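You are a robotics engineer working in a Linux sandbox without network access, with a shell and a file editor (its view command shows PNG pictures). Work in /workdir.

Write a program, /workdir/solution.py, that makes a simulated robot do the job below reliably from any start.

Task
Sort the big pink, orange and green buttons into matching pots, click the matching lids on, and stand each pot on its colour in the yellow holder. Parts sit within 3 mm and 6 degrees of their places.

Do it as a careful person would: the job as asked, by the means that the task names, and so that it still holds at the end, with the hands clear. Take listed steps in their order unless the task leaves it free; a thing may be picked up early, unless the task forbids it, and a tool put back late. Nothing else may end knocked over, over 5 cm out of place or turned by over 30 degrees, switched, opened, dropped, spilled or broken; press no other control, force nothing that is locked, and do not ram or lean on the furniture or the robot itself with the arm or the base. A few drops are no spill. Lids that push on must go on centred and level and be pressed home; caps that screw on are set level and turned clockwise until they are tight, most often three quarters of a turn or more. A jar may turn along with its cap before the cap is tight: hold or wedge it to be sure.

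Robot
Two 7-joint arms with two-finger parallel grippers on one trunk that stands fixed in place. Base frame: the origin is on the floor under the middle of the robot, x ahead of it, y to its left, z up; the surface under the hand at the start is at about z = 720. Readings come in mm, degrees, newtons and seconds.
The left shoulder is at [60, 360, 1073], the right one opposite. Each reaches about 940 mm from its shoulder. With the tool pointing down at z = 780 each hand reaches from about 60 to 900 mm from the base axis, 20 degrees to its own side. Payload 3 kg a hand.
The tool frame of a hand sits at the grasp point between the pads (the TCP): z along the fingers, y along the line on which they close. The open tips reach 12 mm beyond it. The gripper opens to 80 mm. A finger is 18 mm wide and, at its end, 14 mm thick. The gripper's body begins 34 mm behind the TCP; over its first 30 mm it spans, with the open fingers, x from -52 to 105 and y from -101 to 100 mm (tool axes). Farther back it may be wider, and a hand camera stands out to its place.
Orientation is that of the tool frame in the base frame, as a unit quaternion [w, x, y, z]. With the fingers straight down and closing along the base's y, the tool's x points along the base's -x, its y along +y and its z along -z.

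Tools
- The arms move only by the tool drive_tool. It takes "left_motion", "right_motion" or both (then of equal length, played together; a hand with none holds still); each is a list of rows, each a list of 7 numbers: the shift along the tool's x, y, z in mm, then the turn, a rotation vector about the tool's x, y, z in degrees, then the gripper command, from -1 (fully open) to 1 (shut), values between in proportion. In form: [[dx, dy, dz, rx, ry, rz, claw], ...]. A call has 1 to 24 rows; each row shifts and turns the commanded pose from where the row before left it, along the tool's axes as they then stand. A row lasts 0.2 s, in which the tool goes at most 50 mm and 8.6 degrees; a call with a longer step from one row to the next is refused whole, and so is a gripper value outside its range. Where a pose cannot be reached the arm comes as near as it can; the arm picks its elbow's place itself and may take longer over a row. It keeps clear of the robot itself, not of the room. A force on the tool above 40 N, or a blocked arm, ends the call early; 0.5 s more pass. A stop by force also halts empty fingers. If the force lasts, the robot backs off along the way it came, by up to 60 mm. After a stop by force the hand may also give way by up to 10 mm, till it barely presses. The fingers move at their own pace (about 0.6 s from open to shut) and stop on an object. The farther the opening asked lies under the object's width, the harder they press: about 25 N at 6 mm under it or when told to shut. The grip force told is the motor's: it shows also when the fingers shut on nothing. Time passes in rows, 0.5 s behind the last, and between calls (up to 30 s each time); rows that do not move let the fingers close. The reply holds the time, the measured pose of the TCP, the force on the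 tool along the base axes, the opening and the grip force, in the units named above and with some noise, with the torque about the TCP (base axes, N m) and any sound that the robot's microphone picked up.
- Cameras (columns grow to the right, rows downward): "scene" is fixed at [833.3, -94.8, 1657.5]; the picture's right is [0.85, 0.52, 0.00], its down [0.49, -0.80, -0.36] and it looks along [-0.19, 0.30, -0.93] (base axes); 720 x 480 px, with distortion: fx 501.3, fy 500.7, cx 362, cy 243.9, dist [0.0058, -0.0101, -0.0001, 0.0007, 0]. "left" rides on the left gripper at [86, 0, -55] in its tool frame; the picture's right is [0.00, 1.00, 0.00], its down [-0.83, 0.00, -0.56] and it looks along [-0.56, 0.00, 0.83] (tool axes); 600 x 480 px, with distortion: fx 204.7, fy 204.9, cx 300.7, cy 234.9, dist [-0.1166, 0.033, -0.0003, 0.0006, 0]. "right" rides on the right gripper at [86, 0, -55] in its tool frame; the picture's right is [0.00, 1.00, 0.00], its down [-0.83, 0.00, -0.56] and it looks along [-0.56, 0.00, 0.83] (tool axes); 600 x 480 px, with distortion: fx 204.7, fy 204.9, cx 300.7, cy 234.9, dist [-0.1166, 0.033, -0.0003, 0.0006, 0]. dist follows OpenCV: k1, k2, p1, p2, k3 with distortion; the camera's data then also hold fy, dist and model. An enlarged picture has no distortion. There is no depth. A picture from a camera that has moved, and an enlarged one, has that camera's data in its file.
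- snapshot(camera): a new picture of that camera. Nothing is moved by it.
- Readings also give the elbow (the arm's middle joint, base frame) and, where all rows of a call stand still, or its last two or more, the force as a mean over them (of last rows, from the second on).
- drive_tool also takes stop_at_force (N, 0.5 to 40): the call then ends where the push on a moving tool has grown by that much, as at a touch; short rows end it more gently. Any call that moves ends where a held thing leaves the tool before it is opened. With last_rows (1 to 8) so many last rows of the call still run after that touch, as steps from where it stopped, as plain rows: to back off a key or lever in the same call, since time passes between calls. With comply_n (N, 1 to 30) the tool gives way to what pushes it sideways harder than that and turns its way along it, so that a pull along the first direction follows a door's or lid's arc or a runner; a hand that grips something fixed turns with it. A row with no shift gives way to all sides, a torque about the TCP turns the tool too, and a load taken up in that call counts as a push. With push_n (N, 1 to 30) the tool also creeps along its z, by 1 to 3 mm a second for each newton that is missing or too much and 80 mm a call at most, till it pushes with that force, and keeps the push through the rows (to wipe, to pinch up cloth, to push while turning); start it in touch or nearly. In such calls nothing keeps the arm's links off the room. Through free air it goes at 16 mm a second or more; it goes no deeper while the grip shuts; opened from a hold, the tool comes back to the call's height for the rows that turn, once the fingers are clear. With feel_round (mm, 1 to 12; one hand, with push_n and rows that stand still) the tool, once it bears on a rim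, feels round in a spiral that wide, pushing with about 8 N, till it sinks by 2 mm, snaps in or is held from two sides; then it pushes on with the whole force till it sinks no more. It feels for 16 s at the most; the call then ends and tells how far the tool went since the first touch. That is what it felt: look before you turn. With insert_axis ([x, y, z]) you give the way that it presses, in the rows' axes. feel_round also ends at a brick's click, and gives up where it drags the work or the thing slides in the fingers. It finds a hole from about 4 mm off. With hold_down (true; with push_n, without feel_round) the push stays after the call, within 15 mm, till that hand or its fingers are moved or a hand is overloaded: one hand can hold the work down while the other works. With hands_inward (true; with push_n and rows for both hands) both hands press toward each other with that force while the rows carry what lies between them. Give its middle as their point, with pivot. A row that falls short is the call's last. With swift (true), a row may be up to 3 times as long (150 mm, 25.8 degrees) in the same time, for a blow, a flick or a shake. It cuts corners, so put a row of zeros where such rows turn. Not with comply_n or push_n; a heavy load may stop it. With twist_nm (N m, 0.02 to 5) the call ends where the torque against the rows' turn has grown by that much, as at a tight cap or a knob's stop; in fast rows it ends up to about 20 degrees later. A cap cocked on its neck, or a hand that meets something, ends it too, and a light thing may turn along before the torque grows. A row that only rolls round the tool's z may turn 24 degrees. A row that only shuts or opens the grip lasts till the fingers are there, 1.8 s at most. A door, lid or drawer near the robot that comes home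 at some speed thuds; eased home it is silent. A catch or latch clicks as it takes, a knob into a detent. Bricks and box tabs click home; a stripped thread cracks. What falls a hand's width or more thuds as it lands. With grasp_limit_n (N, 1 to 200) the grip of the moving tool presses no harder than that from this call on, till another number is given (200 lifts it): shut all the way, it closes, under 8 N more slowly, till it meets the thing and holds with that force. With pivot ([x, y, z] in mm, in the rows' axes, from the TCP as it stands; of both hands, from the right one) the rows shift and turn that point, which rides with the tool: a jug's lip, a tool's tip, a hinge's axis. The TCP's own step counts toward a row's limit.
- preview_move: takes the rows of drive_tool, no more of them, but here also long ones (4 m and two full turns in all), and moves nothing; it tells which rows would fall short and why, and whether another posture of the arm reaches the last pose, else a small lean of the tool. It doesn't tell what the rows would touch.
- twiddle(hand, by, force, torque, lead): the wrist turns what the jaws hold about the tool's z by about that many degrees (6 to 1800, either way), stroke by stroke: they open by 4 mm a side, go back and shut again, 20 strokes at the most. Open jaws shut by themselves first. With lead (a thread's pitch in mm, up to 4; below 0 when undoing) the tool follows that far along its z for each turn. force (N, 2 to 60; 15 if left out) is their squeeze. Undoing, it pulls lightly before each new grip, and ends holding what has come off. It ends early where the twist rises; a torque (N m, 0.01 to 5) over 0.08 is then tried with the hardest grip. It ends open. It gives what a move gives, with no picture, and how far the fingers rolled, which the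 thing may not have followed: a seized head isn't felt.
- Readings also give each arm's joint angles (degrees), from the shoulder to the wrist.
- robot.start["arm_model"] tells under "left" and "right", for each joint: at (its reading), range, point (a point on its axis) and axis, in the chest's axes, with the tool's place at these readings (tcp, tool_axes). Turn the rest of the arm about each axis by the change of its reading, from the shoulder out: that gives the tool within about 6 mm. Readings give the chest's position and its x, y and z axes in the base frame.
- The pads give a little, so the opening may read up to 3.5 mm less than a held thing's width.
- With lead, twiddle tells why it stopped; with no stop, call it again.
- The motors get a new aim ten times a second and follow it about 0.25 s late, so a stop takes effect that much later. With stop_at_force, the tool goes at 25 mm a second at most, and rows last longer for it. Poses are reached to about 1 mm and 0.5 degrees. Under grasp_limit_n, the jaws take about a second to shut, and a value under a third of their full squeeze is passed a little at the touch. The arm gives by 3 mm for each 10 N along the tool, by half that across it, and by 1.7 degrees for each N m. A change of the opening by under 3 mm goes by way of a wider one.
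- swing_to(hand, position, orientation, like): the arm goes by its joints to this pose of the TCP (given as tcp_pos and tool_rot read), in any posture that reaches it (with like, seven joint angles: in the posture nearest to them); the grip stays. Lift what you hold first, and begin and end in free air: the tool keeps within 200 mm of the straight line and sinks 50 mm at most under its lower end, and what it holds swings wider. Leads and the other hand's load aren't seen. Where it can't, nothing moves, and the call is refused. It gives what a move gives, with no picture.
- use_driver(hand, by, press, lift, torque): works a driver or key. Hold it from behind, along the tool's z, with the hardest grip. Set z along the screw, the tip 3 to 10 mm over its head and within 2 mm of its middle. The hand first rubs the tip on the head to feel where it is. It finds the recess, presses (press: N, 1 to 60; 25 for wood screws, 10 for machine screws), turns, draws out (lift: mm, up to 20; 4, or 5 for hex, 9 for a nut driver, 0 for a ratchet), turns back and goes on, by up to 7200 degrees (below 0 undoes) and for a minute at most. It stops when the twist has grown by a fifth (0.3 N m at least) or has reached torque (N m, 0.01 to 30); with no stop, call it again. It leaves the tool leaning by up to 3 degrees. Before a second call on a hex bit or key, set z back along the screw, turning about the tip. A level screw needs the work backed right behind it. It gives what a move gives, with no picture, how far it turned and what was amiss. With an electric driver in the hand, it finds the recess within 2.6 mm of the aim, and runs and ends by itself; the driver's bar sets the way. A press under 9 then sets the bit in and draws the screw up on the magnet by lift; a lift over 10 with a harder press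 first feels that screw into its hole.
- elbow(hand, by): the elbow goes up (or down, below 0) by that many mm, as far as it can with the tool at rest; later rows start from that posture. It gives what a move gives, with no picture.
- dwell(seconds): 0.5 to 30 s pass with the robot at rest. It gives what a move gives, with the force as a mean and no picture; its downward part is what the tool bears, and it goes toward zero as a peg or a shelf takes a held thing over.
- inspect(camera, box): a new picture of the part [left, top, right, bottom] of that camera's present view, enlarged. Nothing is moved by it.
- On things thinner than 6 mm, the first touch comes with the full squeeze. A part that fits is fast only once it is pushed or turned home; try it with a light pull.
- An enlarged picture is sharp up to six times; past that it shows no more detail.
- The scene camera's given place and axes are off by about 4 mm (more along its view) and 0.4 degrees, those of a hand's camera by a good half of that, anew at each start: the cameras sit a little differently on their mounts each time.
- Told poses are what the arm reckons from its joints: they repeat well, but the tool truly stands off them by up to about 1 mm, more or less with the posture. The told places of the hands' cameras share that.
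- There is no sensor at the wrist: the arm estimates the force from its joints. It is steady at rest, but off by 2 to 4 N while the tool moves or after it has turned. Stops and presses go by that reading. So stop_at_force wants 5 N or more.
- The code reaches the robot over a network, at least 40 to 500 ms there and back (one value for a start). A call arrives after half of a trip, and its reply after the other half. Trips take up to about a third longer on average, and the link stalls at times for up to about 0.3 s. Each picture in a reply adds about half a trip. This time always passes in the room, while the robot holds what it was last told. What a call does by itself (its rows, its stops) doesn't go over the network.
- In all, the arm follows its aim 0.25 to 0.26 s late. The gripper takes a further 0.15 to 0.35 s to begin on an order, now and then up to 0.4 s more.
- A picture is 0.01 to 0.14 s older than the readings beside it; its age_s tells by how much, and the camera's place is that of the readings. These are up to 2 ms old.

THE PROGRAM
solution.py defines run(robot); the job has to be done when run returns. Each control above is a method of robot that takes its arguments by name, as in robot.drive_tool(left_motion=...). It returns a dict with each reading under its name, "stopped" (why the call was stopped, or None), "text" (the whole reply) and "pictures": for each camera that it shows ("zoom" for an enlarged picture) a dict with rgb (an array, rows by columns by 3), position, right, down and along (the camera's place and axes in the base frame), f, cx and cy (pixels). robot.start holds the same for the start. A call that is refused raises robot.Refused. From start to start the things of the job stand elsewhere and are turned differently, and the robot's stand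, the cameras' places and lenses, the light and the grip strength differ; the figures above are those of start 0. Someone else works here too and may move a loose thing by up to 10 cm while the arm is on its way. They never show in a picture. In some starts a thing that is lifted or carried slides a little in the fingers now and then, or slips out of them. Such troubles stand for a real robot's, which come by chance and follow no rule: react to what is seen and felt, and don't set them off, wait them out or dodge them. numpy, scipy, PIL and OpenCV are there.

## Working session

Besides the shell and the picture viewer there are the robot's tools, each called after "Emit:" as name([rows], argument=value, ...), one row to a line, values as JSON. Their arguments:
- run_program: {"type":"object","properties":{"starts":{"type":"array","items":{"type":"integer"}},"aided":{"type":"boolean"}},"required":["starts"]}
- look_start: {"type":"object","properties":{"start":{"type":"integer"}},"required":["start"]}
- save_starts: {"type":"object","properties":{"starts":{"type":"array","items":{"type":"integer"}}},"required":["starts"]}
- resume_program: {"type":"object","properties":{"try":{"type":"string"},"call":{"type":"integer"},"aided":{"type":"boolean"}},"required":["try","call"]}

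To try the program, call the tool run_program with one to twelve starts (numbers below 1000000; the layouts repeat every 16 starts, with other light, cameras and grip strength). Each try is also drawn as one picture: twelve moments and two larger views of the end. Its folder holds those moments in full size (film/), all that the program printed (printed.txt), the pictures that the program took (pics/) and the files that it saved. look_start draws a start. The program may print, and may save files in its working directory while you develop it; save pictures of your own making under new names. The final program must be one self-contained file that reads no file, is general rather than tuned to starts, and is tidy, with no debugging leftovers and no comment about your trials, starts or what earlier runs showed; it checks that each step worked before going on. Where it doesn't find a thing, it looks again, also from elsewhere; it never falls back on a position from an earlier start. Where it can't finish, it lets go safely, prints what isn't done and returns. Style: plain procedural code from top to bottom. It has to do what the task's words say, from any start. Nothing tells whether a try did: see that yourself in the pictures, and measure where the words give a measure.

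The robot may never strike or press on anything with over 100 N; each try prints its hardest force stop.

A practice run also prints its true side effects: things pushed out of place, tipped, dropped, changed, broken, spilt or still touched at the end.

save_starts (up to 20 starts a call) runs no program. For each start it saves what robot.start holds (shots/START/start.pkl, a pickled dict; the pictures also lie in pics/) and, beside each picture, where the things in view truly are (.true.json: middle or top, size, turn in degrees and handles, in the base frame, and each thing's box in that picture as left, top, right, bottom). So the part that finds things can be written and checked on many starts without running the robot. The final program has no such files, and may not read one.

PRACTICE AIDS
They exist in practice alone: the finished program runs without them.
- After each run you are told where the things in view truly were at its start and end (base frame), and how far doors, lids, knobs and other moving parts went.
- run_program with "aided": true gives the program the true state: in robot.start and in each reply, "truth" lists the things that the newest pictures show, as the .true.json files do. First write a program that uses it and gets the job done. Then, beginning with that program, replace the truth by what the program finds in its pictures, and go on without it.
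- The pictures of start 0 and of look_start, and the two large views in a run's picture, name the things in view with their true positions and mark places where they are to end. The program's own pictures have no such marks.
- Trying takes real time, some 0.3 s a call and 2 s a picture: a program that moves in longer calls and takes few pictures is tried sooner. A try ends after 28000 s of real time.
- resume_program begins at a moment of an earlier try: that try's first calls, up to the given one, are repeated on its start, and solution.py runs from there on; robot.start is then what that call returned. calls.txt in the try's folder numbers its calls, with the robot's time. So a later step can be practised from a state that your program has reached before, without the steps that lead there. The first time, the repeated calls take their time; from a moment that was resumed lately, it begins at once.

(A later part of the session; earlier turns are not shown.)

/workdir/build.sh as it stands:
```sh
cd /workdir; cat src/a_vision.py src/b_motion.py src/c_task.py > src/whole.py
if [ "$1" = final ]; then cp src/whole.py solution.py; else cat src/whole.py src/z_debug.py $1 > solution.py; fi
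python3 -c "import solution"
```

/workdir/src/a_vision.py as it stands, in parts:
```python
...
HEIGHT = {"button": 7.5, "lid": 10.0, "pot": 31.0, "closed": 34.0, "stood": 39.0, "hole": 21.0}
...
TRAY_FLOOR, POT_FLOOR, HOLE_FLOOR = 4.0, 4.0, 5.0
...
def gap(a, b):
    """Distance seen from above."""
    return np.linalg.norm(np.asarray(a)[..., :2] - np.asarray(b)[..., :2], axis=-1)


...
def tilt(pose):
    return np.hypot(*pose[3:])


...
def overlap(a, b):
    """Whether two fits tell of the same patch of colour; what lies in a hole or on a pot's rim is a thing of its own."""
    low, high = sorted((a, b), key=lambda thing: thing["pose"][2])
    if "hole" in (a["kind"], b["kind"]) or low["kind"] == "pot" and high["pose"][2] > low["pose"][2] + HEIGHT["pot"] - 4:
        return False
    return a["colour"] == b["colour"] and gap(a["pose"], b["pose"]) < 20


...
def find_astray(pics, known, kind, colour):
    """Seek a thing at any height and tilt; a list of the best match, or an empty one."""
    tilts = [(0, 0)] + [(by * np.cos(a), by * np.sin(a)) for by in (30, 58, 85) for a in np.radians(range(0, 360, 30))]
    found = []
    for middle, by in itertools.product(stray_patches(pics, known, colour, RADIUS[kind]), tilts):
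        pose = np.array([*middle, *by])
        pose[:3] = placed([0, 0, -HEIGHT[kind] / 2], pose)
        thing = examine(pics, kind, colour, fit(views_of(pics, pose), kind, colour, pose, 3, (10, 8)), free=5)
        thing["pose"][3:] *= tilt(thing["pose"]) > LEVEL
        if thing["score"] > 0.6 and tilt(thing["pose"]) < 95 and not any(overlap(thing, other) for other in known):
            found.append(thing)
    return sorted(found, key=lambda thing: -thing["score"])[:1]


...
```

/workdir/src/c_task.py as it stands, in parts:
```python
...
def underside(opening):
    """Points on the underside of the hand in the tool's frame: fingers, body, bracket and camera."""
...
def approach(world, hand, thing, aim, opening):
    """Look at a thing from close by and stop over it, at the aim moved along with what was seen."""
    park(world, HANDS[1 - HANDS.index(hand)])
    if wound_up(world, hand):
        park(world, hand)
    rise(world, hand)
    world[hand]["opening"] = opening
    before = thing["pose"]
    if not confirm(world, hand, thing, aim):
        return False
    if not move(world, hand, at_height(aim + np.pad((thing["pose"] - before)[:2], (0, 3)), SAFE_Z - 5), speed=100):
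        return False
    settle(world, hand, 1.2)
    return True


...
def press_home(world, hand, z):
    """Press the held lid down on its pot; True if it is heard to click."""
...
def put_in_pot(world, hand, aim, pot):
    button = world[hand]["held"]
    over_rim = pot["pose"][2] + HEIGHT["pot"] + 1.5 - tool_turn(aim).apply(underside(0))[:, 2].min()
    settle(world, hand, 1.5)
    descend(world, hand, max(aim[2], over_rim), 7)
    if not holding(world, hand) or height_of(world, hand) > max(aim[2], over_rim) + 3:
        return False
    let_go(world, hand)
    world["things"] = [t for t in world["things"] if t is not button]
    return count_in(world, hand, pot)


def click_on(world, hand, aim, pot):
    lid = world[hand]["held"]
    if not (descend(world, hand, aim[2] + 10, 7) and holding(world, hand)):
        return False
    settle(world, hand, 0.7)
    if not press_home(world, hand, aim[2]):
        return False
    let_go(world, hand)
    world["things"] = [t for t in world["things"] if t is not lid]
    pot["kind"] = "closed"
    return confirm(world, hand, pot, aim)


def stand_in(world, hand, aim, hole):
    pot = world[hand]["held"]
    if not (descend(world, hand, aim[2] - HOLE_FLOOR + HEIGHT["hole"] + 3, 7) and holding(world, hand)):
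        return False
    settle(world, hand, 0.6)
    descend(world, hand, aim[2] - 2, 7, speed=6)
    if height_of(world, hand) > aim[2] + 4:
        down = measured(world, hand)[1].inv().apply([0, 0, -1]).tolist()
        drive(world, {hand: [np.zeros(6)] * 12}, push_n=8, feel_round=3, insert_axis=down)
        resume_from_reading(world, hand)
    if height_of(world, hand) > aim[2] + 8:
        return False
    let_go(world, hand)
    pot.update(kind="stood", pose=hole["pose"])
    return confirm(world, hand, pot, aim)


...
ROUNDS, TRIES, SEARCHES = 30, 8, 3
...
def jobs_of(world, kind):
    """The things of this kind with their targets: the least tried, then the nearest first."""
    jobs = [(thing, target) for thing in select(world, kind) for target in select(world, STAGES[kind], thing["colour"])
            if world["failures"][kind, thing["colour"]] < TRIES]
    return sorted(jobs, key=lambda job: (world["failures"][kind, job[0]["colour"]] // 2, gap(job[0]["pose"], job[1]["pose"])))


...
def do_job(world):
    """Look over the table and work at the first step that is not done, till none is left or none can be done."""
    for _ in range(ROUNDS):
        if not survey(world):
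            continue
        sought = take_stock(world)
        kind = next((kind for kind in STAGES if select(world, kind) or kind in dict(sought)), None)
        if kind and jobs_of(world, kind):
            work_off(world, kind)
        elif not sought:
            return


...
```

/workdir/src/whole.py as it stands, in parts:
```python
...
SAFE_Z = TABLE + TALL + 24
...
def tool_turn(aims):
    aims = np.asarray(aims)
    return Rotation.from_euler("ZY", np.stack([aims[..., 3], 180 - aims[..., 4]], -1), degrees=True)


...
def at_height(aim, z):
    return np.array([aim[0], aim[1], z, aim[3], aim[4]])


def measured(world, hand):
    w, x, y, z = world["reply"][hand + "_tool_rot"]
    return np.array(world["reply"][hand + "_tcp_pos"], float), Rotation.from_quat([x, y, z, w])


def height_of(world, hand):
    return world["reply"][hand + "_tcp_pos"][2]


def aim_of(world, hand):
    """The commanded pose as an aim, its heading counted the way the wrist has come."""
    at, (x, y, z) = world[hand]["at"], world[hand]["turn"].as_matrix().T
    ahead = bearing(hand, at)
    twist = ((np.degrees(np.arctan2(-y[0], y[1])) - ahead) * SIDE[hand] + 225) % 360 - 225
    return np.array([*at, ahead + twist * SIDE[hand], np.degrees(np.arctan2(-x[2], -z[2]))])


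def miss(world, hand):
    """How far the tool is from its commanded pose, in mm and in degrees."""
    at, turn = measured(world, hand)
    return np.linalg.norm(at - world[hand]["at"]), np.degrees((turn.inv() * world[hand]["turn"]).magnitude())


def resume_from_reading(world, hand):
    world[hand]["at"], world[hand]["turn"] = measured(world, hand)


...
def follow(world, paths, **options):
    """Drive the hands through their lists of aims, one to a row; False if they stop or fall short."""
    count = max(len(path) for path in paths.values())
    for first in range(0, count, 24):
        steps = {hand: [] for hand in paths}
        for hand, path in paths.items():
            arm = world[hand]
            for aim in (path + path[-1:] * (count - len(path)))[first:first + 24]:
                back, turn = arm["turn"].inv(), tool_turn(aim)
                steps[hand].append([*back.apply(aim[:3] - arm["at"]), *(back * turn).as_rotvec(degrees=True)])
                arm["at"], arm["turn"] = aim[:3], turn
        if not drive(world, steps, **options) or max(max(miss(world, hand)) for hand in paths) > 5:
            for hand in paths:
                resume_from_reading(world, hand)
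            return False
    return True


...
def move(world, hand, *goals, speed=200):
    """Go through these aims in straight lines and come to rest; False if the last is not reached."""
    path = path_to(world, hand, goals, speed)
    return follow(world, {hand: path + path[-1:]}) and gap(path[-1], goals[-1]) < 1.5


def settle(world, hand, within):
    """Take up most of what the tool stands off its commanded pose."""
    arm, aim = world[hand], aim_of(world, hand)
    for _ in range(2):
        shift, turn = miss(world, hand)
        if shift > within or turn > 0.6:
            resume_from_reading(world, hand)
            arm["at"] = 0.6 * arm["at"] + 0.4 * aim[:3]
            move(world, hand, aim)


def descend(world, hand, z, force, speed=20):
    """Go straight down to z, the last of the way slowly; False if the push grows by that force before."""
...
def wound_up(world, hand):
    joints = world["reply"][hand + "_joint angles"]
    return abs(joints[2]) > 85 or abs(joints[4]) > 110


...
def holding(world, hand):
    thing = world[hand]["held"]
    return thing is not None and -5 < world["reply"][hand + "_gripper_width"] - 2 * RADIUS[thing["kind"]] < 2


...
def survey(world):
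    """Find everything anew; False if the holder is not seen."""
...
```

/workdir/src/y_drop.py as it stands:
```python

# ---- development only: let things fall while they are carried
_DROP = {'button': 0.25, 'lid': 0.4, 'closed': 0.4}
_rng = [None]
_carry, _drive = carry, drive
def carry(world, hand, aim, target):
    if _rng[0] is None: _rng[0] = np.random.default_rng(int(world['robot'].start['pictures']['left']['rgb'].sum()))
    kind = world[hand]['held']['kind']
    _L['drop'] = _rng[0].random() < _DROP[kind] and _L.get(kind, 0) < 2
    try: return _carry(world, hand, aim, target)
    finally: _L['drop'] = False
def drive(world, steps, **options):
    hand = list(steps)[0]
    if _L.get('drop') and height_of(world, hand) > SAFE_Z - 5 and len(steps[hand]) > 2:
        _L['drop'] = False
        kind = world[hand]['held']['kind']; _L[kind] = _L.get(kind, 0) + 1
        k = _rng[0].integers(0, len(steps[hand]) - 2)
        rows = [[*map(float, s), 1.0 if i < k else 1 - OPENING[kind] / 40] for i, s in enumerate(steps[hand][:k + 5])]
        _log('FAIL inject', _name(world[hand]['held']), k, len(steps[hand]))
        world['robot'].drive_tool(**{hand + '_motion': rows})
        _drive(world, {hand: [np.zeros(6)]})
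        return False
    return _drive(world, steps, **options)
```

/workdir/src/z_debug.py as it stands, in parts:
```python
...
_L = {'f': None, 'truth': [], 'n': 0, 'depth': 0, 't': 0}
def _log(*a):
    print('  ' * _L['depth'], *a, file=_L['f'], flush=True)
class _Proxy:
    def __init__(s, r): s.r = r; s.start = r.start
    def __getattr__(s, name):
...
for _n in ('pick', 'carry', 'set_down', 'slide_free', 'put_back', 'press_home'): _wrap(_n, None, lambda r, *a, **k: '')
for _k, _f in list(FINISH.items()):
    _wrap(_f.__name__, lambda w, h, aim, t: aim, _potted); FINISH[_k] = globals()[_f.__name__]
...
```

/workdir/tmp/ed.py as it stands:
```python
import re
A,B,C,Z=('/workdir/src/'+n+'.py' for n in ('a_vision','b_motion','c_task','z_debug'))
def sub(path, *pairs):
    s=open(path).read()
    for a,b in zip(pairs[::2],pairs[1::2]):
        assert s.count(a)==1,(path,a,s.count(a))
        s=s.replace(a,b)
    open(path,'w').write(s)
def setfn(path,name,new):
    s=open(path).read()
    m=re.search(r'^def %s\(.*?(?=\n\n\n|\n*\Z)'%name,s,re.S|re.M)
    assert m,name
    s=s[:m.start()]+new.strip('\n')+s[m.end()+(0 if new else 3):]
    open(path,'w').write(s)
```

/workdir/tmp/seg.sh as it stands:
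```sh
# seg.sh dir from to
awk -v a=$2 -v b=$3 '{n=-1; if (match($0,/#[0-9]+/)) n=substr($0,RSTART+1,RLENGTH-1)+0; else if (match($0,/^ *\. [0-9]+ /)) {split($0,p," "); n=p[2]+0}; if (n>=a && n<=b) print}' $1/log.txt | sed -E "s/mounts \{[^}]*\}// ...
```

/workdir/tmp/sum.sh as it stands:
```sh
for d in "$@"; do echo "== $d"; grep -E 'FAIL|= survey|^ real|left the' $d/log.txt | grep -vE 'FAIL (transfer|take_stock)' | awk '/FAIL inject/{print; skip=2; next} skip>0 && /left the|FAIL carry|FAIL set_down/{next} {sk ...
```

```bash
cd /workdir/tmp && python3 - <<'E'
from ed import *
sub(A,'if thing["score"] > 0.6 and tilt(thing["pose"]) < 95 and not any(overlap(thing, other) for other in known):\n            found.append(thing)\n    return sorted(found, key=lambda thing: -thing["score"])[:1]',
 'if tilt(thing["pose"]) < 95 and not any(overlap(thing, other) for other in known):\n            found.append(thing)\n    least = 0.6 if kind == "button" else 0.5\n    return sorted((thing for thing in found if thing["score"] > least), key=lambda thing: -thing["score"])[:1]')
sub(B,'abs(joints[2]) > 85 or abs(joints[4]) > 110','abs(joints[2]) > 100 or abs(joints[4]) > 120')
sub(C,'''        if not survey(world):
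            continue
''','''        if not any(survey(world) for _ in range(SEARCHES)):
            return
''','thing["colour"]] < TRIES]','thing["colour"]] < TRIES and not tilt(target["pose"])]')
sub(Z,'s.start = r.start','s.start = r.start; s.Refused = r.Refused')
E
cat > /workdir/src/y_swing.py <<'E'

_wound = wound_up
def wound_up(world, hand):
    key = hand + str(_L['n'] // 150)
    if _L['n'] > 20 and key not in _L:
        _L[key] = 0
    if key in _L and _L[key] < 2:
        _L[key] += 1; return True
    return _wound(world, hand)
E
cd /workdir; sed -i "s/_DROP = .*/_DROP = {'button': 0.12, 'lid': 0.15, 'closed': 0.7}/" src/y_drop.py; sh build.sh "src/y_drop.py src/y_swing.py"
```

```text
(no output)
```

Emit:
run_program(starts=[40,42,44,45,46,47], aided=true)

```text
start 40: the program ran to its end; ended at 1310 s after 653 calls; force stops 0; side effects: none; picture: runs/013_start40/film.png
truly, at the start (base frame, mm): pot holder middle [798.0, 150.0, 730.0], turned -91.0 degrees; coat button middle [778.0, 412.0, 724.0], turned -140.0 degrees; coat button middle [604.0, 242.0, 728.0], turned -56.0 degrees; coat button middle [556.0, 46.0, 724.0], turned 104.0 degrees; coat button middle [608.0, 404.0, 724.0], turned -73.0 degrees; coat button middle [706.0, 129.0, 728.0], turned -138.0 degrees; coat button middle [700.0, 377.0, 724.0], turned -179.0 degrees; coat button middle [819.0, 323.0, 724.0], turned -60.0 degrees; coat button middle [548.0, 165.0, 724.0], turned 15.0 degrees; coat button middle [620.0, 307.0, 728.0], turned 15.0 degrees; button pot middle [712.0, 13.0, 735.0], turned -167.0 degrees; button pot middle [827.0, -126.0, 735.0], turned 172.0 degrees; button pot middle [751.0, -127.0, 735.0], turned -132.0 degrees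; pot lid middle [628.0, -143.0, 725.0], turned -97.0 degrees; pot lid middle [599.0, -44.0, 725.0], turned -70.0 degrees; pot lid middle [634.0, 40.0, 725.0], turned -85.0 degrees
truly, at the end (base frame, mm): pot holder middle [798.0, 151.0, 730.0], turned -91.0 degrees; button pot middle [801.0, 219.0, 740.0], turned -167.0 degrees; button pot middle [798.0, 152.0, 740.0], turned 174.0 degrees; button pot middle [796.0, 84.0, 740.0], turned -47.0 degrees; pot lid middle [801.0, 219.0, 754.0], turned -96.0 degrees; pot lid middle [798.0, 152.0, 754.0], turned -71.0 degrees; pot lid middle [796.0, 84.0, 754.0], turned 2.0 degrees; sorting tub middle [885.0, 570.0, 740.0], turned -6.0 degrees; coat button middle [654.0, 241.0, 728.0], turned -6.0 degrees; sorting tub lid middle [885.0, 425.0, 723.0], turned -6.0 degrees; shallow button tub middle [652.0, 215.0, 727.0], turned -90.0 degrees; coat button middle [700.0, 190.0, 728.0], turned -6.0 degrees; 11 mm shirt button middle [912.0, 324.0, 724.0], turned -86.0 degrees; shirt button tub lid middle [930.0, 310.0, 759.0], turned -82.0 degrees; 11 mm shirt button middle [914.0, 311.0, 724.0], turned -8.0 degrees; coat button middle [605.0, 139.0, 728.0], turned -47.0 degrees
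Done: all pots are filled, closed and in the holder.

start 42: the program ran to its end; ended at 1284 s after 698 calls; force stops 0; side effects: none; picture: runs/013_start42/film.png
truly, at the start (base frame, mm): pot holder middle [740.0, 78.0, 730.0], turned -95.0 degrees; coat button middle [721.0, 238.0, 724.0], turned 144.0 degrees; coat button middle [541.0, 180.0, 728.0], turned -4.0 degrees; coat button middle [495.0, 174.0, 724.0], turned -143.0 degrees; coat button middle [733.0, 301.0, 724.0], turned 16.0 degrees; coat button middle [559.0, 375.0, 724.0], turned 122.0 degrees; coat button middle [496.0, -200.0, 724.0], turned 69.0 degrees; coat button middle [686.0, 381.0, 724.0], turned -23.0 degrees; coat button middle [671.0, 328.0, 724.0], turned 70.0 degrees; coat button middle [726.0, -127.0, 724.0], turned 163.0 degrees; button pot middle [644.0, 3.0, 735.0], turned -98.0 degrees; button pot middle [696.0, -211.0, 735.0], turned 137.0 degrees; button pot middle [658.0, -75.0, 735.0], turned -137.0 degrees; pot lid middle [559.0, -210.0, 725.0], turned 88.0 degrees; pot lid middle [553.0, -127.0, 725.0], turned -85.0 degrees; pot lid middle [515.0, -41.0, 725.0], turned -27.0 degrees
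truly, at the end (base frame, mm): pot holder middle [741.0, 78.0, 730.0], turned -95.0 degrees; coat button middle [741.0, 77.0, 733.0], turned 65.0 degrees; button pot middle [747.0, 147.0, 740.0], turned -125.0 degrees; button pot middle [741.0, 77.0, 740.0], turned 139.0 degrees; button pot middle [736.0, 10.0, 740.0], turned -135.0 degrees; pot lid middle [747.0, 147.0, 754.0], turned 60.0 degrees; pot lid middle [741.0, 77.0, 754.0], turned -83.0 degrees; pot lid middle [736.0, 10.0, 754.0], turned -14.0 degrees; sorting tub middle [835.0, 520.0, 740.0], turned -6.0 degrees; sorting tub lid middle [835.0, 375.0, 723.0], turned -6.0 degrees; coat button middle [604.0, 191.0, 728.0], turned -6.0 degrees; shallow button tub middle [602.0, 165.0, 727.0], turned -90.0 degrees; 11 mm shirt button middle [862.0, 274.0, 724.0], turned -86.0 degrees; shirt button tub lid middle [880.0, 260.0, 759.0], turned -82.0 degrees; 11 mm shirt button middle [864.0, 261.0, 724.0], turned -8.0 degrees; 11 mm shirt button middle [881.0, 273.0, 724.0], turned -90.0 degrees
Done: all pots are filled, closed and in the holder.

start 44: the program ran to its end; ended at 896 s after 460 calls; force stops 0; side effects: none; picture: runs/013_start44/film.png
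truly, at the start (base frame, mm): pot holder middle [803.0, 87.0, 730.0], turned -86.0 degrees; coat button middle [616.0, 138.0, 728.0], turned -13.0 degrees; coat button middle [760.0, 361.0, 724.0], turned -134.0 degrees; coat button middle [831.0, 274.0, 724.0], turned 106.0 degrees; coat button middle [777.0, 228.0, 724.0], turned 79.0 degrees; coat button middle [648.0, 307.0, 724.0], turned 11.0 degrees; coat button middle [682.0, 239.0, 728.0], turned -39.0 degrees; coat button middle [696.0, -7.0, 724.0], turned 86.0 degrees; coat button middle [706.0, 86.0, 728.0], turned -135.0 degrees; coat button middle [624.0, 372.0, 724.0], turned -79.0 degrees; button pot middle [600.0, 4.0, 735.0], turned 116.0 degrees; button pot middle [676.0, -198.0, 735.0], turned 178.0 degrees; button pot middle [698.0, -74.0, 735.0], turned -80.0 degrees; pot lid middle [592.0, -197.0, 725.0], turned -58.0 degrees; pot lid middle [749.0, -174.0, 725.0], turned -92.0 degrees; pot lid middle [615.0, -93.0, 725.0], turned 15.0 degrees
truly, at the end (base frame, mm): pot holder middle [803.0, 88.0, 730.0], turned -86.0 degrees; coat button middle [806.0, 22.0, 740.0], turned 51.0 degrees; coat button middle [806.0, 19.0, 733.0], turned 21.0 degrees; button pot middle [799.0, 155.0, 740.0], turned 116.0 degrees; button pot middle [802.0, 89.0, 740.0], turned 177.0 degrees; button pot middle [807.0, 21.0, 740.0], turned -139.0 degrees; pot lid middle [799.0, 155.0, 754.0], turned -57.0 degrees; pot lid middle [802.0, 89.0, 754.0], turned -95.0 degrees; pot lid middle [807.0, 21.0, 754.0], turned -44.0 degrees; sorting tub middle [885.0, 520.0, 740.0], turned -6.0 degrees; sorting tub lid middle [885.0, 375.0, 723.0], turned -6.0 degrees; coat button middle [654.0, 191.0, 728.0],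 turned -6.0 degrees; shallow button tub middle [652.0, 165.0, 727.0], turned -90.0 degrees; coat button middle [701.0, 140.0, 728.0], turned -5.0 degrees; 11 mm shirt button middle [912.0, 274.0, 724.0], turned -86.0 degrees; shirt button tub lid middle [930.0, 260.0, 759.0], turned -82.0 degrees
Done: all pots are filled, closed and in the holder.

start 45: the program ran to its end; ended at 869 s after 564 calls; force stops 0; side effects: none; picture: runs/013_start45/film.png
truly, at the start (base frame, mm): pot holder middle [786.0, -17.0, 730.0], turned -91.0 degrees; coat button middle [656.0, 148.0, 728.0], turned -37.0 degrees; coat button middle [548.0, 77.0, 724.0], turned 39.0 degrees; coat button middle [616.0, 258.0, 724.0], turned -131.0 degrees; coat button middle [578.0, -185.0, 724.0], turned 32.0 degrees; coat button middle [753.0, -203.0, 724.0], turned 40.0 degrees; coat button middle [550.0, 7.0, 724.0], turned -144.0 degrees; coat button middle [768.0, 259.0, 724.0], turned 163.0 degrees; coat button middle [807.0, 142.0, 724.0], turned 92.0 degrees; coat button middle [754.0, 174.0, 724.0], turned 122.0 degrees; button pot middle [683.0, -112.0, 735.0], turned 81.0 degrees; button pot middle [714.0, -299.0, 735.0], turned -167.0 degrees; button pot middle [653.0, -226.0, 735.0], turned 91.0 degrees; pot lid middle [566.0, -257.0, 725.0], turned -115.0 degrees; pot lid middle [786.0, -305.0, 725.0], turned 176.0 degrees; pot lid middle [614.0, -121.0, 725.0], turned -88.0 degrees
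truly, at the end (base frame, mm): pot holder middle [786.0, -17.0, 730.0], turned -91.0 degrees; coat button middle [785.0, -19.0, 740.0], turned -40.0 degrees; coat button middle [786.0, -17.0, 733.0], turned 35.0 degrees; button pot middle [786.0, 51.0, 740.0], turned 79.0 degrees; button pot middle [785.0, -18.0, 740.0], turned -171.0 degrees; button pot middle [786.0, -86.0, 740.0], turned 101.0 degrees; pot lid middle [786.0, 51.0, 754.0], turned -119.0 degrees; pot lid middle [785.0, -18.0, 754.0], turned 173.0 degrees; pot lid middle [786.0, -86.0, 754.0], turned -85.0 degrees; sorting tub middle [885.0, 420.0, 740.0], turned -6.0 degrees; thread spool middle [835.0, -220.0, 741.0], turned -90.0 degrees; sorting tub lid middle [885.0, 275.0, 723.0], turned -6.0 degrees
Done: all pots are filled, closed and in the holder.

start 46: the program ran to its end; ended at 995 s after 575 calls; force stops 0; side effects: none; picture: runs/013_start46/film.png
truly, at the start (base frame, mm): pot holder middle [852.0, 31.0, 730.0], turned -92.0 degrees; coat button middle [631.0, 305.0, 724.0], turned -18.0 degrees; coat button middle [773.0, -64.0, 724.0], turned -52.0 degrees; coat button middle [697.0, 281.0, 724.0], turned 11.0 degrees; coat button middle [721.0, -108.0, 724.0], turned 78.0 degrees; coat button middle [732.0, -156.0, 724.0], turned 75.0 degrees; coat button middle [827.0, 279.0, 724.0], turned 95.0 degrees; coat button middle [863.0, 220.0, 724.0], turned -171.0 degrees; coat button middle [729.0, 21.0, 728.0], turned 12.0 degrees; coat button middle [689.0, 348.0, 724.0], turned 1.0 degrees; button pot middle [839.0, -262.0, 735.0], turned 117.0 degrees; button pot middle [763.0, -227.0, 735.0], turned -39.0 degrees; button pot middle [804.0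, -140.0, 735.0], turned 99.0 degrees; pot lid middle [651.0, -238.0, 725.0], turned -168.0 degrees; pot lid middle [650.0, -161.0, 725.0], turned 11.0 degrees; pot lid middle [656.0, -60.0, 725.0], turned 17.0 degrees
truly, at the end (base frame, mm): pot holder middle [852.0, 31.0, 730.0], turned -92.0 degrees; button pot middle [850.0, -37.0, 740.0], turned 122.0 degrees; pot lid middle [856.0, 99.0, 754.0], turned 174.0 degrees; pot lid middle [853.0, 31.0, 754.0], turned -2.0 degrees; pot lid middle [850.0, -37.0, 754.0], turned 59.0 degrees; sorting tub middle [935.0, 470.0, 740.0], turned -6.0 degrees; sorting tub lid middle [935.0, 325.0, 723.0], turned -6.0 degrees; coat button middle [704.0, 141.0, 728.0], turned -6.0 degrees
Done: all pots are filled, closed and in the holder.

start 47: the program ran to its end; ended at 813 s after 514 calls; force stops 0; side effects: none; picture: runs/013_start47/film.png
truly, at the start (base frame, mm): pot holder middle [792.0, 125.0, 730.0], turned -90.0 degrees; coat button middle [720.0, 127.0, 728.0], turned 166.0 degrees; coat button middle [573.0, 380.0, 724.0], turned -155.0 degrees; coat button middle [597.0, 202.0, 728.0], turned -40.0 degrees; coat button middle [768.0, 406.0, 724.0], turned 139.0 degrees; coat button middle [830.0, 289.0, 724.0], turned -124.0 degrees; coat button middle [702.0, 36.0, 724.0], turned -84.0 degrees; coat button middle [649.0, 411.0, 724.0], turned -135.0 degrees; coat button middle [717.0, 274.0, 728.0], turned 47.0 degrees; coat button middle [556.0, 25.0, 724.0], turned 154.0 degrees; button pot middle [630.0, 30.0, 735.0], turned -138.0 degrees; button pot middle [775.0, -80.0, 735.0], turned 72.0 degrees; button pot middle [669.0, -50.0, 735.0], turned -65.0 degrees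; pot lid middle [577.0, -148.0, 725.0], turned 45.0 degrees; pot lid middle [584.0, -60.0, 725.0], turned -23.0 degrees; pot lid middle [683.0, -149.0, 725.0], turned 121.0 degrees
truly, at the end (base frame, mm): pot holder middle [793.0, 125.0, 730.0], turned -90.0 degrees; coat button middle [791.0, 56.0, 740.0], turned -40.0 degrees; coat button middle [794.0, 58.0, 733.0], turned 155.0 degrees; button pot middle [793.0, 193.0, 740.0], turned -139.0 degrees; button pot middle [792.0, 125.0, 740.0], turned 131.0 degrees; button pot middle [793.0, 57.0, 740.0], turned -65.0 degrees; pot lid middle [793.0, 193.0, 754.0], turned 45.0 degrees; pot lid middle [792.0, 125.0, 754.0], turned 34.0 degrees; pot lid middle [793.0, 57.0, 754.0], turned 123.0 degrees; sorting tub middle [885.0, 570.0, 740.0], turned -6.0 degrees; coat button middle [659.0, 230.0, 728.0], turned -7.0 degrees; sorting tub lid middle [885.0, 425.0, 723.0], turned -6.0 degrees; shallow button tub middle [656.0, 204.0, 727.0], turned -90.0 degrees; coat button middle [705.0, 179.0, 728.0], turned -6.0 degrees; 11 mm shirt button middle [912.0, 324.0, 724.0], turned -86.0 degrees; shirt button tub lid middle [930.0, 310.0, 759.0], turned -82.0 degrees
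Done: all pots are filled, closed and in the holder.
```

```bash
cd /workdir && W=130 sh tmp/sum.sh runs/013_start* | grep -vE '= survey #[0-9]+( [a-z]+:[0-9])* *$|swing|real'; grep -c swing runs/013*/log.txt | tr '\n' ' '; grep -A2 swing runs/013_start47/log.txt | cut -c1-150 | tail -7
```

```text
== runs/013_start40
 FAIL inject green closed [ 751.2 -126.1 720.3] 2 16
 FAIL inject green closed [690.3 -62.3 720.3] 6 9
 = find_astray #410 FAIL? ('closed', 'green') [('green closed [766.4 12.3 741.8 84.6 -4.9]', (0.66))]
 = survey #410 closed:3 tilted {('pot', (766, -4, 743), 83), ('lid', (766, -17, 745), 83), ('ton', (767, 3, 738), 83), ('ton', (76
 = plan_righting #463 FAIL? None
 FAIL locate #479 green closed [752.5 -12.1 716.7] 0.04 err [ -4.5 -10.1 -10.8] tilt 83
 FAIL pick #479 
 = find_astray #509 FAIL? ('closed', 'green') [('green closed [757.3 13.3 741.5 82.1 -5.5]', (0.85))]
 = survey #509 closed:1 stood:2 tilted {('ton', (758, 5, 738), 83), ('ton', (757, -4, 739), 83), ('ton', (757, -12, 740), 83), ('l
 = plan_righting #509 FAIL? None
 FAIL locate #512 green closed [757.3 13.3 741.5 82.1 -5.5] 0.34 err [-0.7 0. 0.6] tilt 83
 FAIL slide_free #512 
 = find_astray #542 FAIL? ('closed', 'green') [('green closed [757.4 13.5 741.7 83.6 -6.5]', (0.78))]
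 = survey #542 closed:1 stood:2 tilted {('ton', (758, 5, 738), 83), ('ton', (757, -4, 739), 83), ('ton', (757, -12, 740), 83), ('l
 = plan_righting #542 FAIL? None
 FAIL locate #555 green closed [743.1 -10.9 716.7] 0.17 err [ -4.9 -12.9 -10.8] tilt 83
 FAIL pick #555 
 = find_astray #584 FAIL? ('closed', 'green') [('green closed [749.4 18.4 741.3 84.5 -9.6]', (0.70))]
 = survey #584 closed:1 stood:2 tilted {('lid', (747, -11, 745), 83), ('ton', (747, 9, 738), 83), ('ton', (749, 2, 739), 83), ('po
 = plan_righting #584 FAIL? {'merit': (2.54), 'hand': 'right', 'take': array([746.2, -10.3, 746.4, 81. , 24. ]), 'put': array([730
== runs/013_start42
 FAIL inject pink button [ 496.1 -199.2 719.8] 6 12
 FAIL inject pink button [584.4 -49.3 719.7] 1 5
 FAIL carry #214 
 . 259 492.6 left 24 [600.0, -154.3, 787.1] F [-0.6, -1.2, -1.4] w 0.0 31.7 stopped in row 22 (left hand): the held thing left the
 FAIL carry #259 
 FAIL inject green lid [514.4 -40.9 719.8] 2 7
 FAIL inject pink closed [644.9 4.6 720.1] 4 9
 = survey #574 closed:2 stood:1 tilted {('ton', (664, 126, 748), 6), ('ton', (667, 125, 741), 6), ('lid', (666, 126, 763), 6), ('t
 FAIL inject pink closed [668.5 126. 733.1] 0 4
 = find_astray #614 FAIL? ('closed', 'pink') [('pink closed [685.6 144. 735.4 1.1 34.3]', (0.90))]
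 = survey #614 closed:2 stood:1 tilted {('lid', (701, 143, 759), 33), ('ton', (693, 143, 739), 33), ('pot', (693, 143, 748), 33), 
 = plan_righting #635 FAIL? {'merit': (13.91), 'hand': 'left', 'take': array([ 701.9, 143.5, 763.7, -180.6, 24. ]), 'put': array([
== runs/013_start44
 FAIL inject green closed [699.5 -73. 720.3] 2 8
 FAIL inject green closed [715.4 -5.5 720.2] 1 6
== runs/013_start45
 FAIL locate #43 green pot [ 652.8 -226. 720.3] 0.00 err [25.8 73. 0.8] tilt 0
 FAIL inject green lid [ 614.3 -121.7 720.5] 4 9
 FAIL inject pink closed [ 681.9 -113. 720.1] 5 9
 = survey #435 closed:3 tilted {('lid', (717, 19, 763), 7), ('ton', (718, 22, 749), 7), ('ton', (716, 22, 741), 7), ('pot', (718, 
 FAIL inject pink closed [718. 18.3 733.8] 0 4
 = survey #474 closed:3 tilted {('ton', (723, 48, 749), 7), ('lid', (721, 45, 763), 7), ('ton', (717, 46, 756), 7), ('pot', (723, 
== runs/013_start46
 FAIL inject pink button [861.5 220.5 719.8] 6 16
 FAIL inject green closed [ 804.6 -138.9 720.1] 1 6
 FAIL inject green closed [ 794.3 -100.3 720.2] 3 6
== runs/013_start47
 FAIL inject pink button [573.8 380.2 719.6] 0 16
 FAIL inject orange closed [777.5 -80.3 719.8] 0 12
 FAIL inject orange closed [770.7 -71.1 720.1] 3 11
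runs/013_start40/log.txt:13 runs/013_start42/log.txt:12 runs/013_start44/log.txt:11 runs/013_start45/log.txt:11 runs/013_start46/log.txt:10 runs/013_start47/log.txt:12    FAIL swing {'hand': 'left', 'position': [600.0, 520.0, 920.0], 'orientation': [np.float64(6.123233995736766e-17), np.float64(0.0), np.float64(1.0),
   . 464 745.3 left 24  [718.0, 53.0, 797.6] F [1.5, 0.6, -0.5] w 60.1 0.1 J [   3   57   30   79  -32   52 -128]
   . 465 746.1 left 1  [717.9, 53.2, 797.5] F [1.7, 0.8, -0.5] w 60.1 0.1 J [   3   57   30   80  -32   52 -128]
--
   FAIL swing {'hand': 'right', 'position': [600.0, -520.0, 920.0], 'orientation': [np.float64(6.123233995736766e-17), np.float64(0.0), np.float64(1.0
 = survey #512 button:0 lid:0 pot:0 closed:0 stood:3 hole:3 mounts {'left': array([ 2. , -0.6, -2.4, -0.2, -0. , -0.1]), 'right': array([ 0.3,  0.4, -
      . green stood [793.6  57.2 719.4   0.    0. ] 1.00 err [ 0.6  0.2 -5.1] tilt 0
```

```bash
cd /workdir && W=230 sh tmp/seg.sh runs/013_start42 203 220 | sed 's/  */ /g'; echo; W=190 sh tmp/seg.sh runs/013_start42 249 260 | sed 's/  */ /g' | grep -v survey; grep -A12 '= survey #29[0-9]' runs/013_start42/log.txt | grep button | cut -c1-100
```

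```text
 . 203 385.1 left 3 [695.6, -211.5, 787.8] F [0.1, 0.1, -1.0] w 37.2 0.0 J [ 24 77 33 54 -56 32 -149]
 . 204 386.4 left 2 [688.2, -211.4, 787.8] F [0.3, -0.7, 0.0] w 37.2 0.1 J [ 23 75 33 57 -57 31 -146]
 = stack_count #205 1
 = put_in_pot #205 [('ton', [-1, -1, 8], 0), ('pot', [-1, 0, 15], 0)]
 = transfer #205 
 transfer #205 t=386.4 orange button [672.5 327.7 719.8 0. 0. ] -> orange pot [ 697.1 -210.5 720. 0. 0. ]
 = plan #205 left direct=True merit 11.6 room 29.7 take [ 672.5 327.7 736.6 -117. -29. ] put [ 697.1 -210.5 769.3 -215.8 -29. ]
 . 206 391.0 left 15 [745.2, 271.6, 788.8] F [-0.6, 0.7, 0.5] w 37.2 0.1 J [ 5 47 7 94 -52 43 -66]
 = locate #207 orange button [672.7 327.3 719.8 0. 0. ] 0.97 err [ 1.7 -0.7 -0.4] tilt 0
 . 208 393.6 left 6 [673.6, 327.0, 784.2] F [0.3, -1.2, -0.3] w 37.2 0.0 J [ 3 37 3 113 -60 34 -60]
 . 209 394.8 left 2 [673.8, 326.9, 782.7] F [-1.0, -1.1, -0.2] w 37.2 0.1 J [ 3 37 3 113 -60 34 -60]
 . 210 396.0 left 2 [673.2, 327.4, 782.8] F [-0.8, -0.1, -0.4] w 37.2 0.1 J [ 3 37 3 113 -60 34 -59]
 . 211 399.9 left 15 S7 [672.9, 328.0, 735.8] F [0.6, -0.4, 1.5] w 37.2 0.1 J [ 5 43 1 110 -64 31 -55]
 . 212 401.3 left 1 [673.1, 327.8, 736.0] F [1.4, 0.0, 1.2] w 26.2 44.6 J [ 5 44 1 109 -63 32 -55]
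 = pick #212 
 . 213 403.1 left 5 [672.9, 327.1, 787.1] F [0.7, 0.2, -0.7] w 26.2 44.0 J [ 4 36 3 113 -60 34 -60]
 . 214 408.9 left 24 [646.8, -251.4, 783.5] F [1.0, 1.2, 0.8] w 26.2 43.7 J [ 29 75 32 56 -61 34 -134]
 FAIL carry #214 
 . 215 410.3 left 3 [646.2, -251.7, 787.3] F [0.3, -0.7, 0.1] w 26.2 44.0 J [ 28 75 32 56 -61 34 -134]
 . 216 416.1 left 24 [674.3, 327.1, 789.3] F [-0.1, -0.4, 1.4] w 26.2 44.3 J [ 3 36 3 113 -59 34 -61]
 . 217 417.1 left 1 [674.4, 326.8, 789.4] F [0.0, 0.0, 0.5] w 26.2 43.2 J [ 3 36 3 113 -59 34 -61]
 = carry #217 
 . 218 418.3 left 2 [674.2, 328.1, 788.2] F [-0.3, -0.3, 0.6] w 26.2 44.7 J [ 3 36 3 113 -59 34 -60]
 . 219 419.6 left 2 [672.9, 327.7, 788.5] F [-0.1, -0.6, 0.5] w 26.2 44.0 J [ 4 36 3 113 -59 34 -60]
 . 220 423.6 left 16 S6 [672.4, 327.3, 737.9] F [0.6, -0.7, -0.9] w 26.2 43.5 J [ 5 43 1 110 -62 32 -56]

 = take_stock #251 [] {'pink': 3, 'orange': 3, 'green': 3} {'green': 3, 'pink': 1, 'orange': 1}
 transfer #251 t=463.8 orange button [672.2 326.8 719.8 0. 0. ] -> orange pot [ 696.6 -209.9 720.1 0. 0. ]
 = plan #251 left direct=True merit 9.1 room 32.0 take [672.2 326.8 736.7 -87.1 -36. ] put [ 696.6 -209.9 769.5 -185.8 -36. ]
 . 252 473.5 right 7 [597.7, -520.3, 919.3] F [0.0, -0.5, 1.4] w 37.2 0.0 J [ -64 21 49 124 -23 44 -166]
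 . 253 477.3 left 15 [592.7, 245.8, 789.2] F [0.4, -1.0, 0.8] w 37.2 0.0 J [ 8 36 13 113 -49 60 -31]
 = locate #254 orange button [672.3 326.7 719.8 0. 0. ] 0.93 err [ 1.3 -0.3 -0.5] tilt 0
 . 255 480.1 left 7 [672.5, 326.2, 783.6] F [1.6, 0.8, 0.8] w 37.2 0.0 J [ 3 43 9 101 -50 59 -41]
 . 256 484.0 left 15 S7 [672.9, 325.6, 737.2] F [-1.0, -0.3, 0.0] w 37.2 0.0 J [ 3 49 9 98 -53 57 -38]
 . 257 485.4 left 1 [672.8, 325.6, 737.1] F [-0.8, -0.9, -0.1] w 26.0 43.9 J [ 3 49 9 98 -53 57 -38]
 = pick #257 
 . 258 487.3 left 5 [672.9, 325.8, 788.1] F [-0.8, -0.2, -0.1] w 26.0 44.1 J [ 2 43 10 101 -51 60 -41]
 . 259 492.6 left 24 [600.0, -154.3, 787.1] F [-0.6, -1.2, -1.4] w 0.0 31.7 J [ 31 56 22 82 -74 50 -69] stopped in row 22 (left hand): the held thing left the tool; the commanded pose
 FAIL carry #259 
 . 260 494.2 left 1 [601.0, -153.2, 787.3] F [-0.8, -1.0, -1.5] w 37.0 0.0 J [ 31 56 22 82 -74 50 -69]
 FAIL transfer #260 
```

```bash
cd /workdir/tmp && python3 - <<'E'
from ed import *
sub(B,'for hand in paths) > 5:','for hand in paths) > 8:')
setfn(B,'settle','''
def settle(world, hand, within):
    """Take up most of what the tool stands off its commanded pose; False if it stays well off."""
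    arm, aim = world[hand], aim_of(world, hand)
    for _ in range(2):
        shift, turn = miss(world, hand)
        if shift > within or turn > 0.6:
            resume_from_reading(world, hand)
            arm["at"] = 0.6 * arm["at"] + 0.4 * aim[:3]
            move(world, hand, aim)
    return gap(measured(world, hand)[0], aim) < 3
''')
sub(C,'''    if not move(world, hand, at_height(aim + np.pad((thing["pose"] - before)[:2], (0, 3)), SAFE_Z - 5), speed=100):
        return False
    settle(world, hand, 1.2)
    return True
''','''    over = at_height(aim + thing["pose"] - before, SAFE_Z - 5)
    return move(world, hand, over, speed=100) and settle(world, hand, 1.2)
''','''    button = world[hand]["held"]
    over_rim = pot["pose"][2] + HEIGHT["pot"] + 1.5 - tool_turn(aim).apply(underside(0))[:, 2].min()
    settle(world, hand, 1.5)
    descend(world, hand, max(aim[2], over_rim), 7)
    if not holding(world, hand) or height_of(world, hand) > max(aim[2], over_rim) + 3:
''','''    button = world[hand]["held"]
    z = max(aim[2], pot["pose"][2] + HEIGHT["pot"] + 1.5 - tool_turn(aim).apply(underside(0))[:, 2].min())
    if not settle(world, hand, 1.5):
        return False
    descend(world, hand, z, 7)
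    if not holding(world, hand) or height_of(world, hand) > z + 3:
''','''aim[2] + 10, 7) and holding(world, hand)):
        return False
    settle(world, hand, 0.7)
    if not press_home(world, hand, aim[2]):''','''aim[2] + 10, 7) and holding(world, hand)):
        return False
    if not (settle(world, hand, 0.7) and press_home(world, hand, aim[2])):''',
'''    if not (descend(world, hand, aim[2] - HOLE_FLOOR + HEIGHT["hole"] + 3, 7) and holding(world, hand)):
        return False
    settle(world, hand, 0.6)
''','''    over_rim = aim[2] - HOLE_FLOOR + HEIGHT["hole"] + 3
    if not (descend(world, hand, over_rim, 7) and holding(world, hand) and settle(world, hand, 0.6)):
        return False
''')
sub(Z,"for _k, _f in list","_settle = settle\ndef settle(w, h, x):\n    r = _settle(w, h, x)\n    if not r: _log('FAIL settle')\n    return r\nfor _k, _f in list")
E
cd /workdir; sh build.sh; grep -h 'prior' runs/01[13]*/log.txt | grep -oE 'err \[[^]]*\] tilt [0-9]+' | python3 -c "
import sys,re,numpy as np
R=np.array([[float(x) for x in re.findall(r'-?[\d.]+',l)] for l in sys.stdin]); R[:,3]=np.minimum(R[:,3],180-R[:,3])
print(len(R)); print(R[(np.abs(R[:,:3]).max(1)>2.5)|(R[:,3]>2)].tolist())"
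```

```text
232
[[-2.6, 2.4, 0.2, 0.0], [-0.3, -2.9, -0.7, 9.0]]
```

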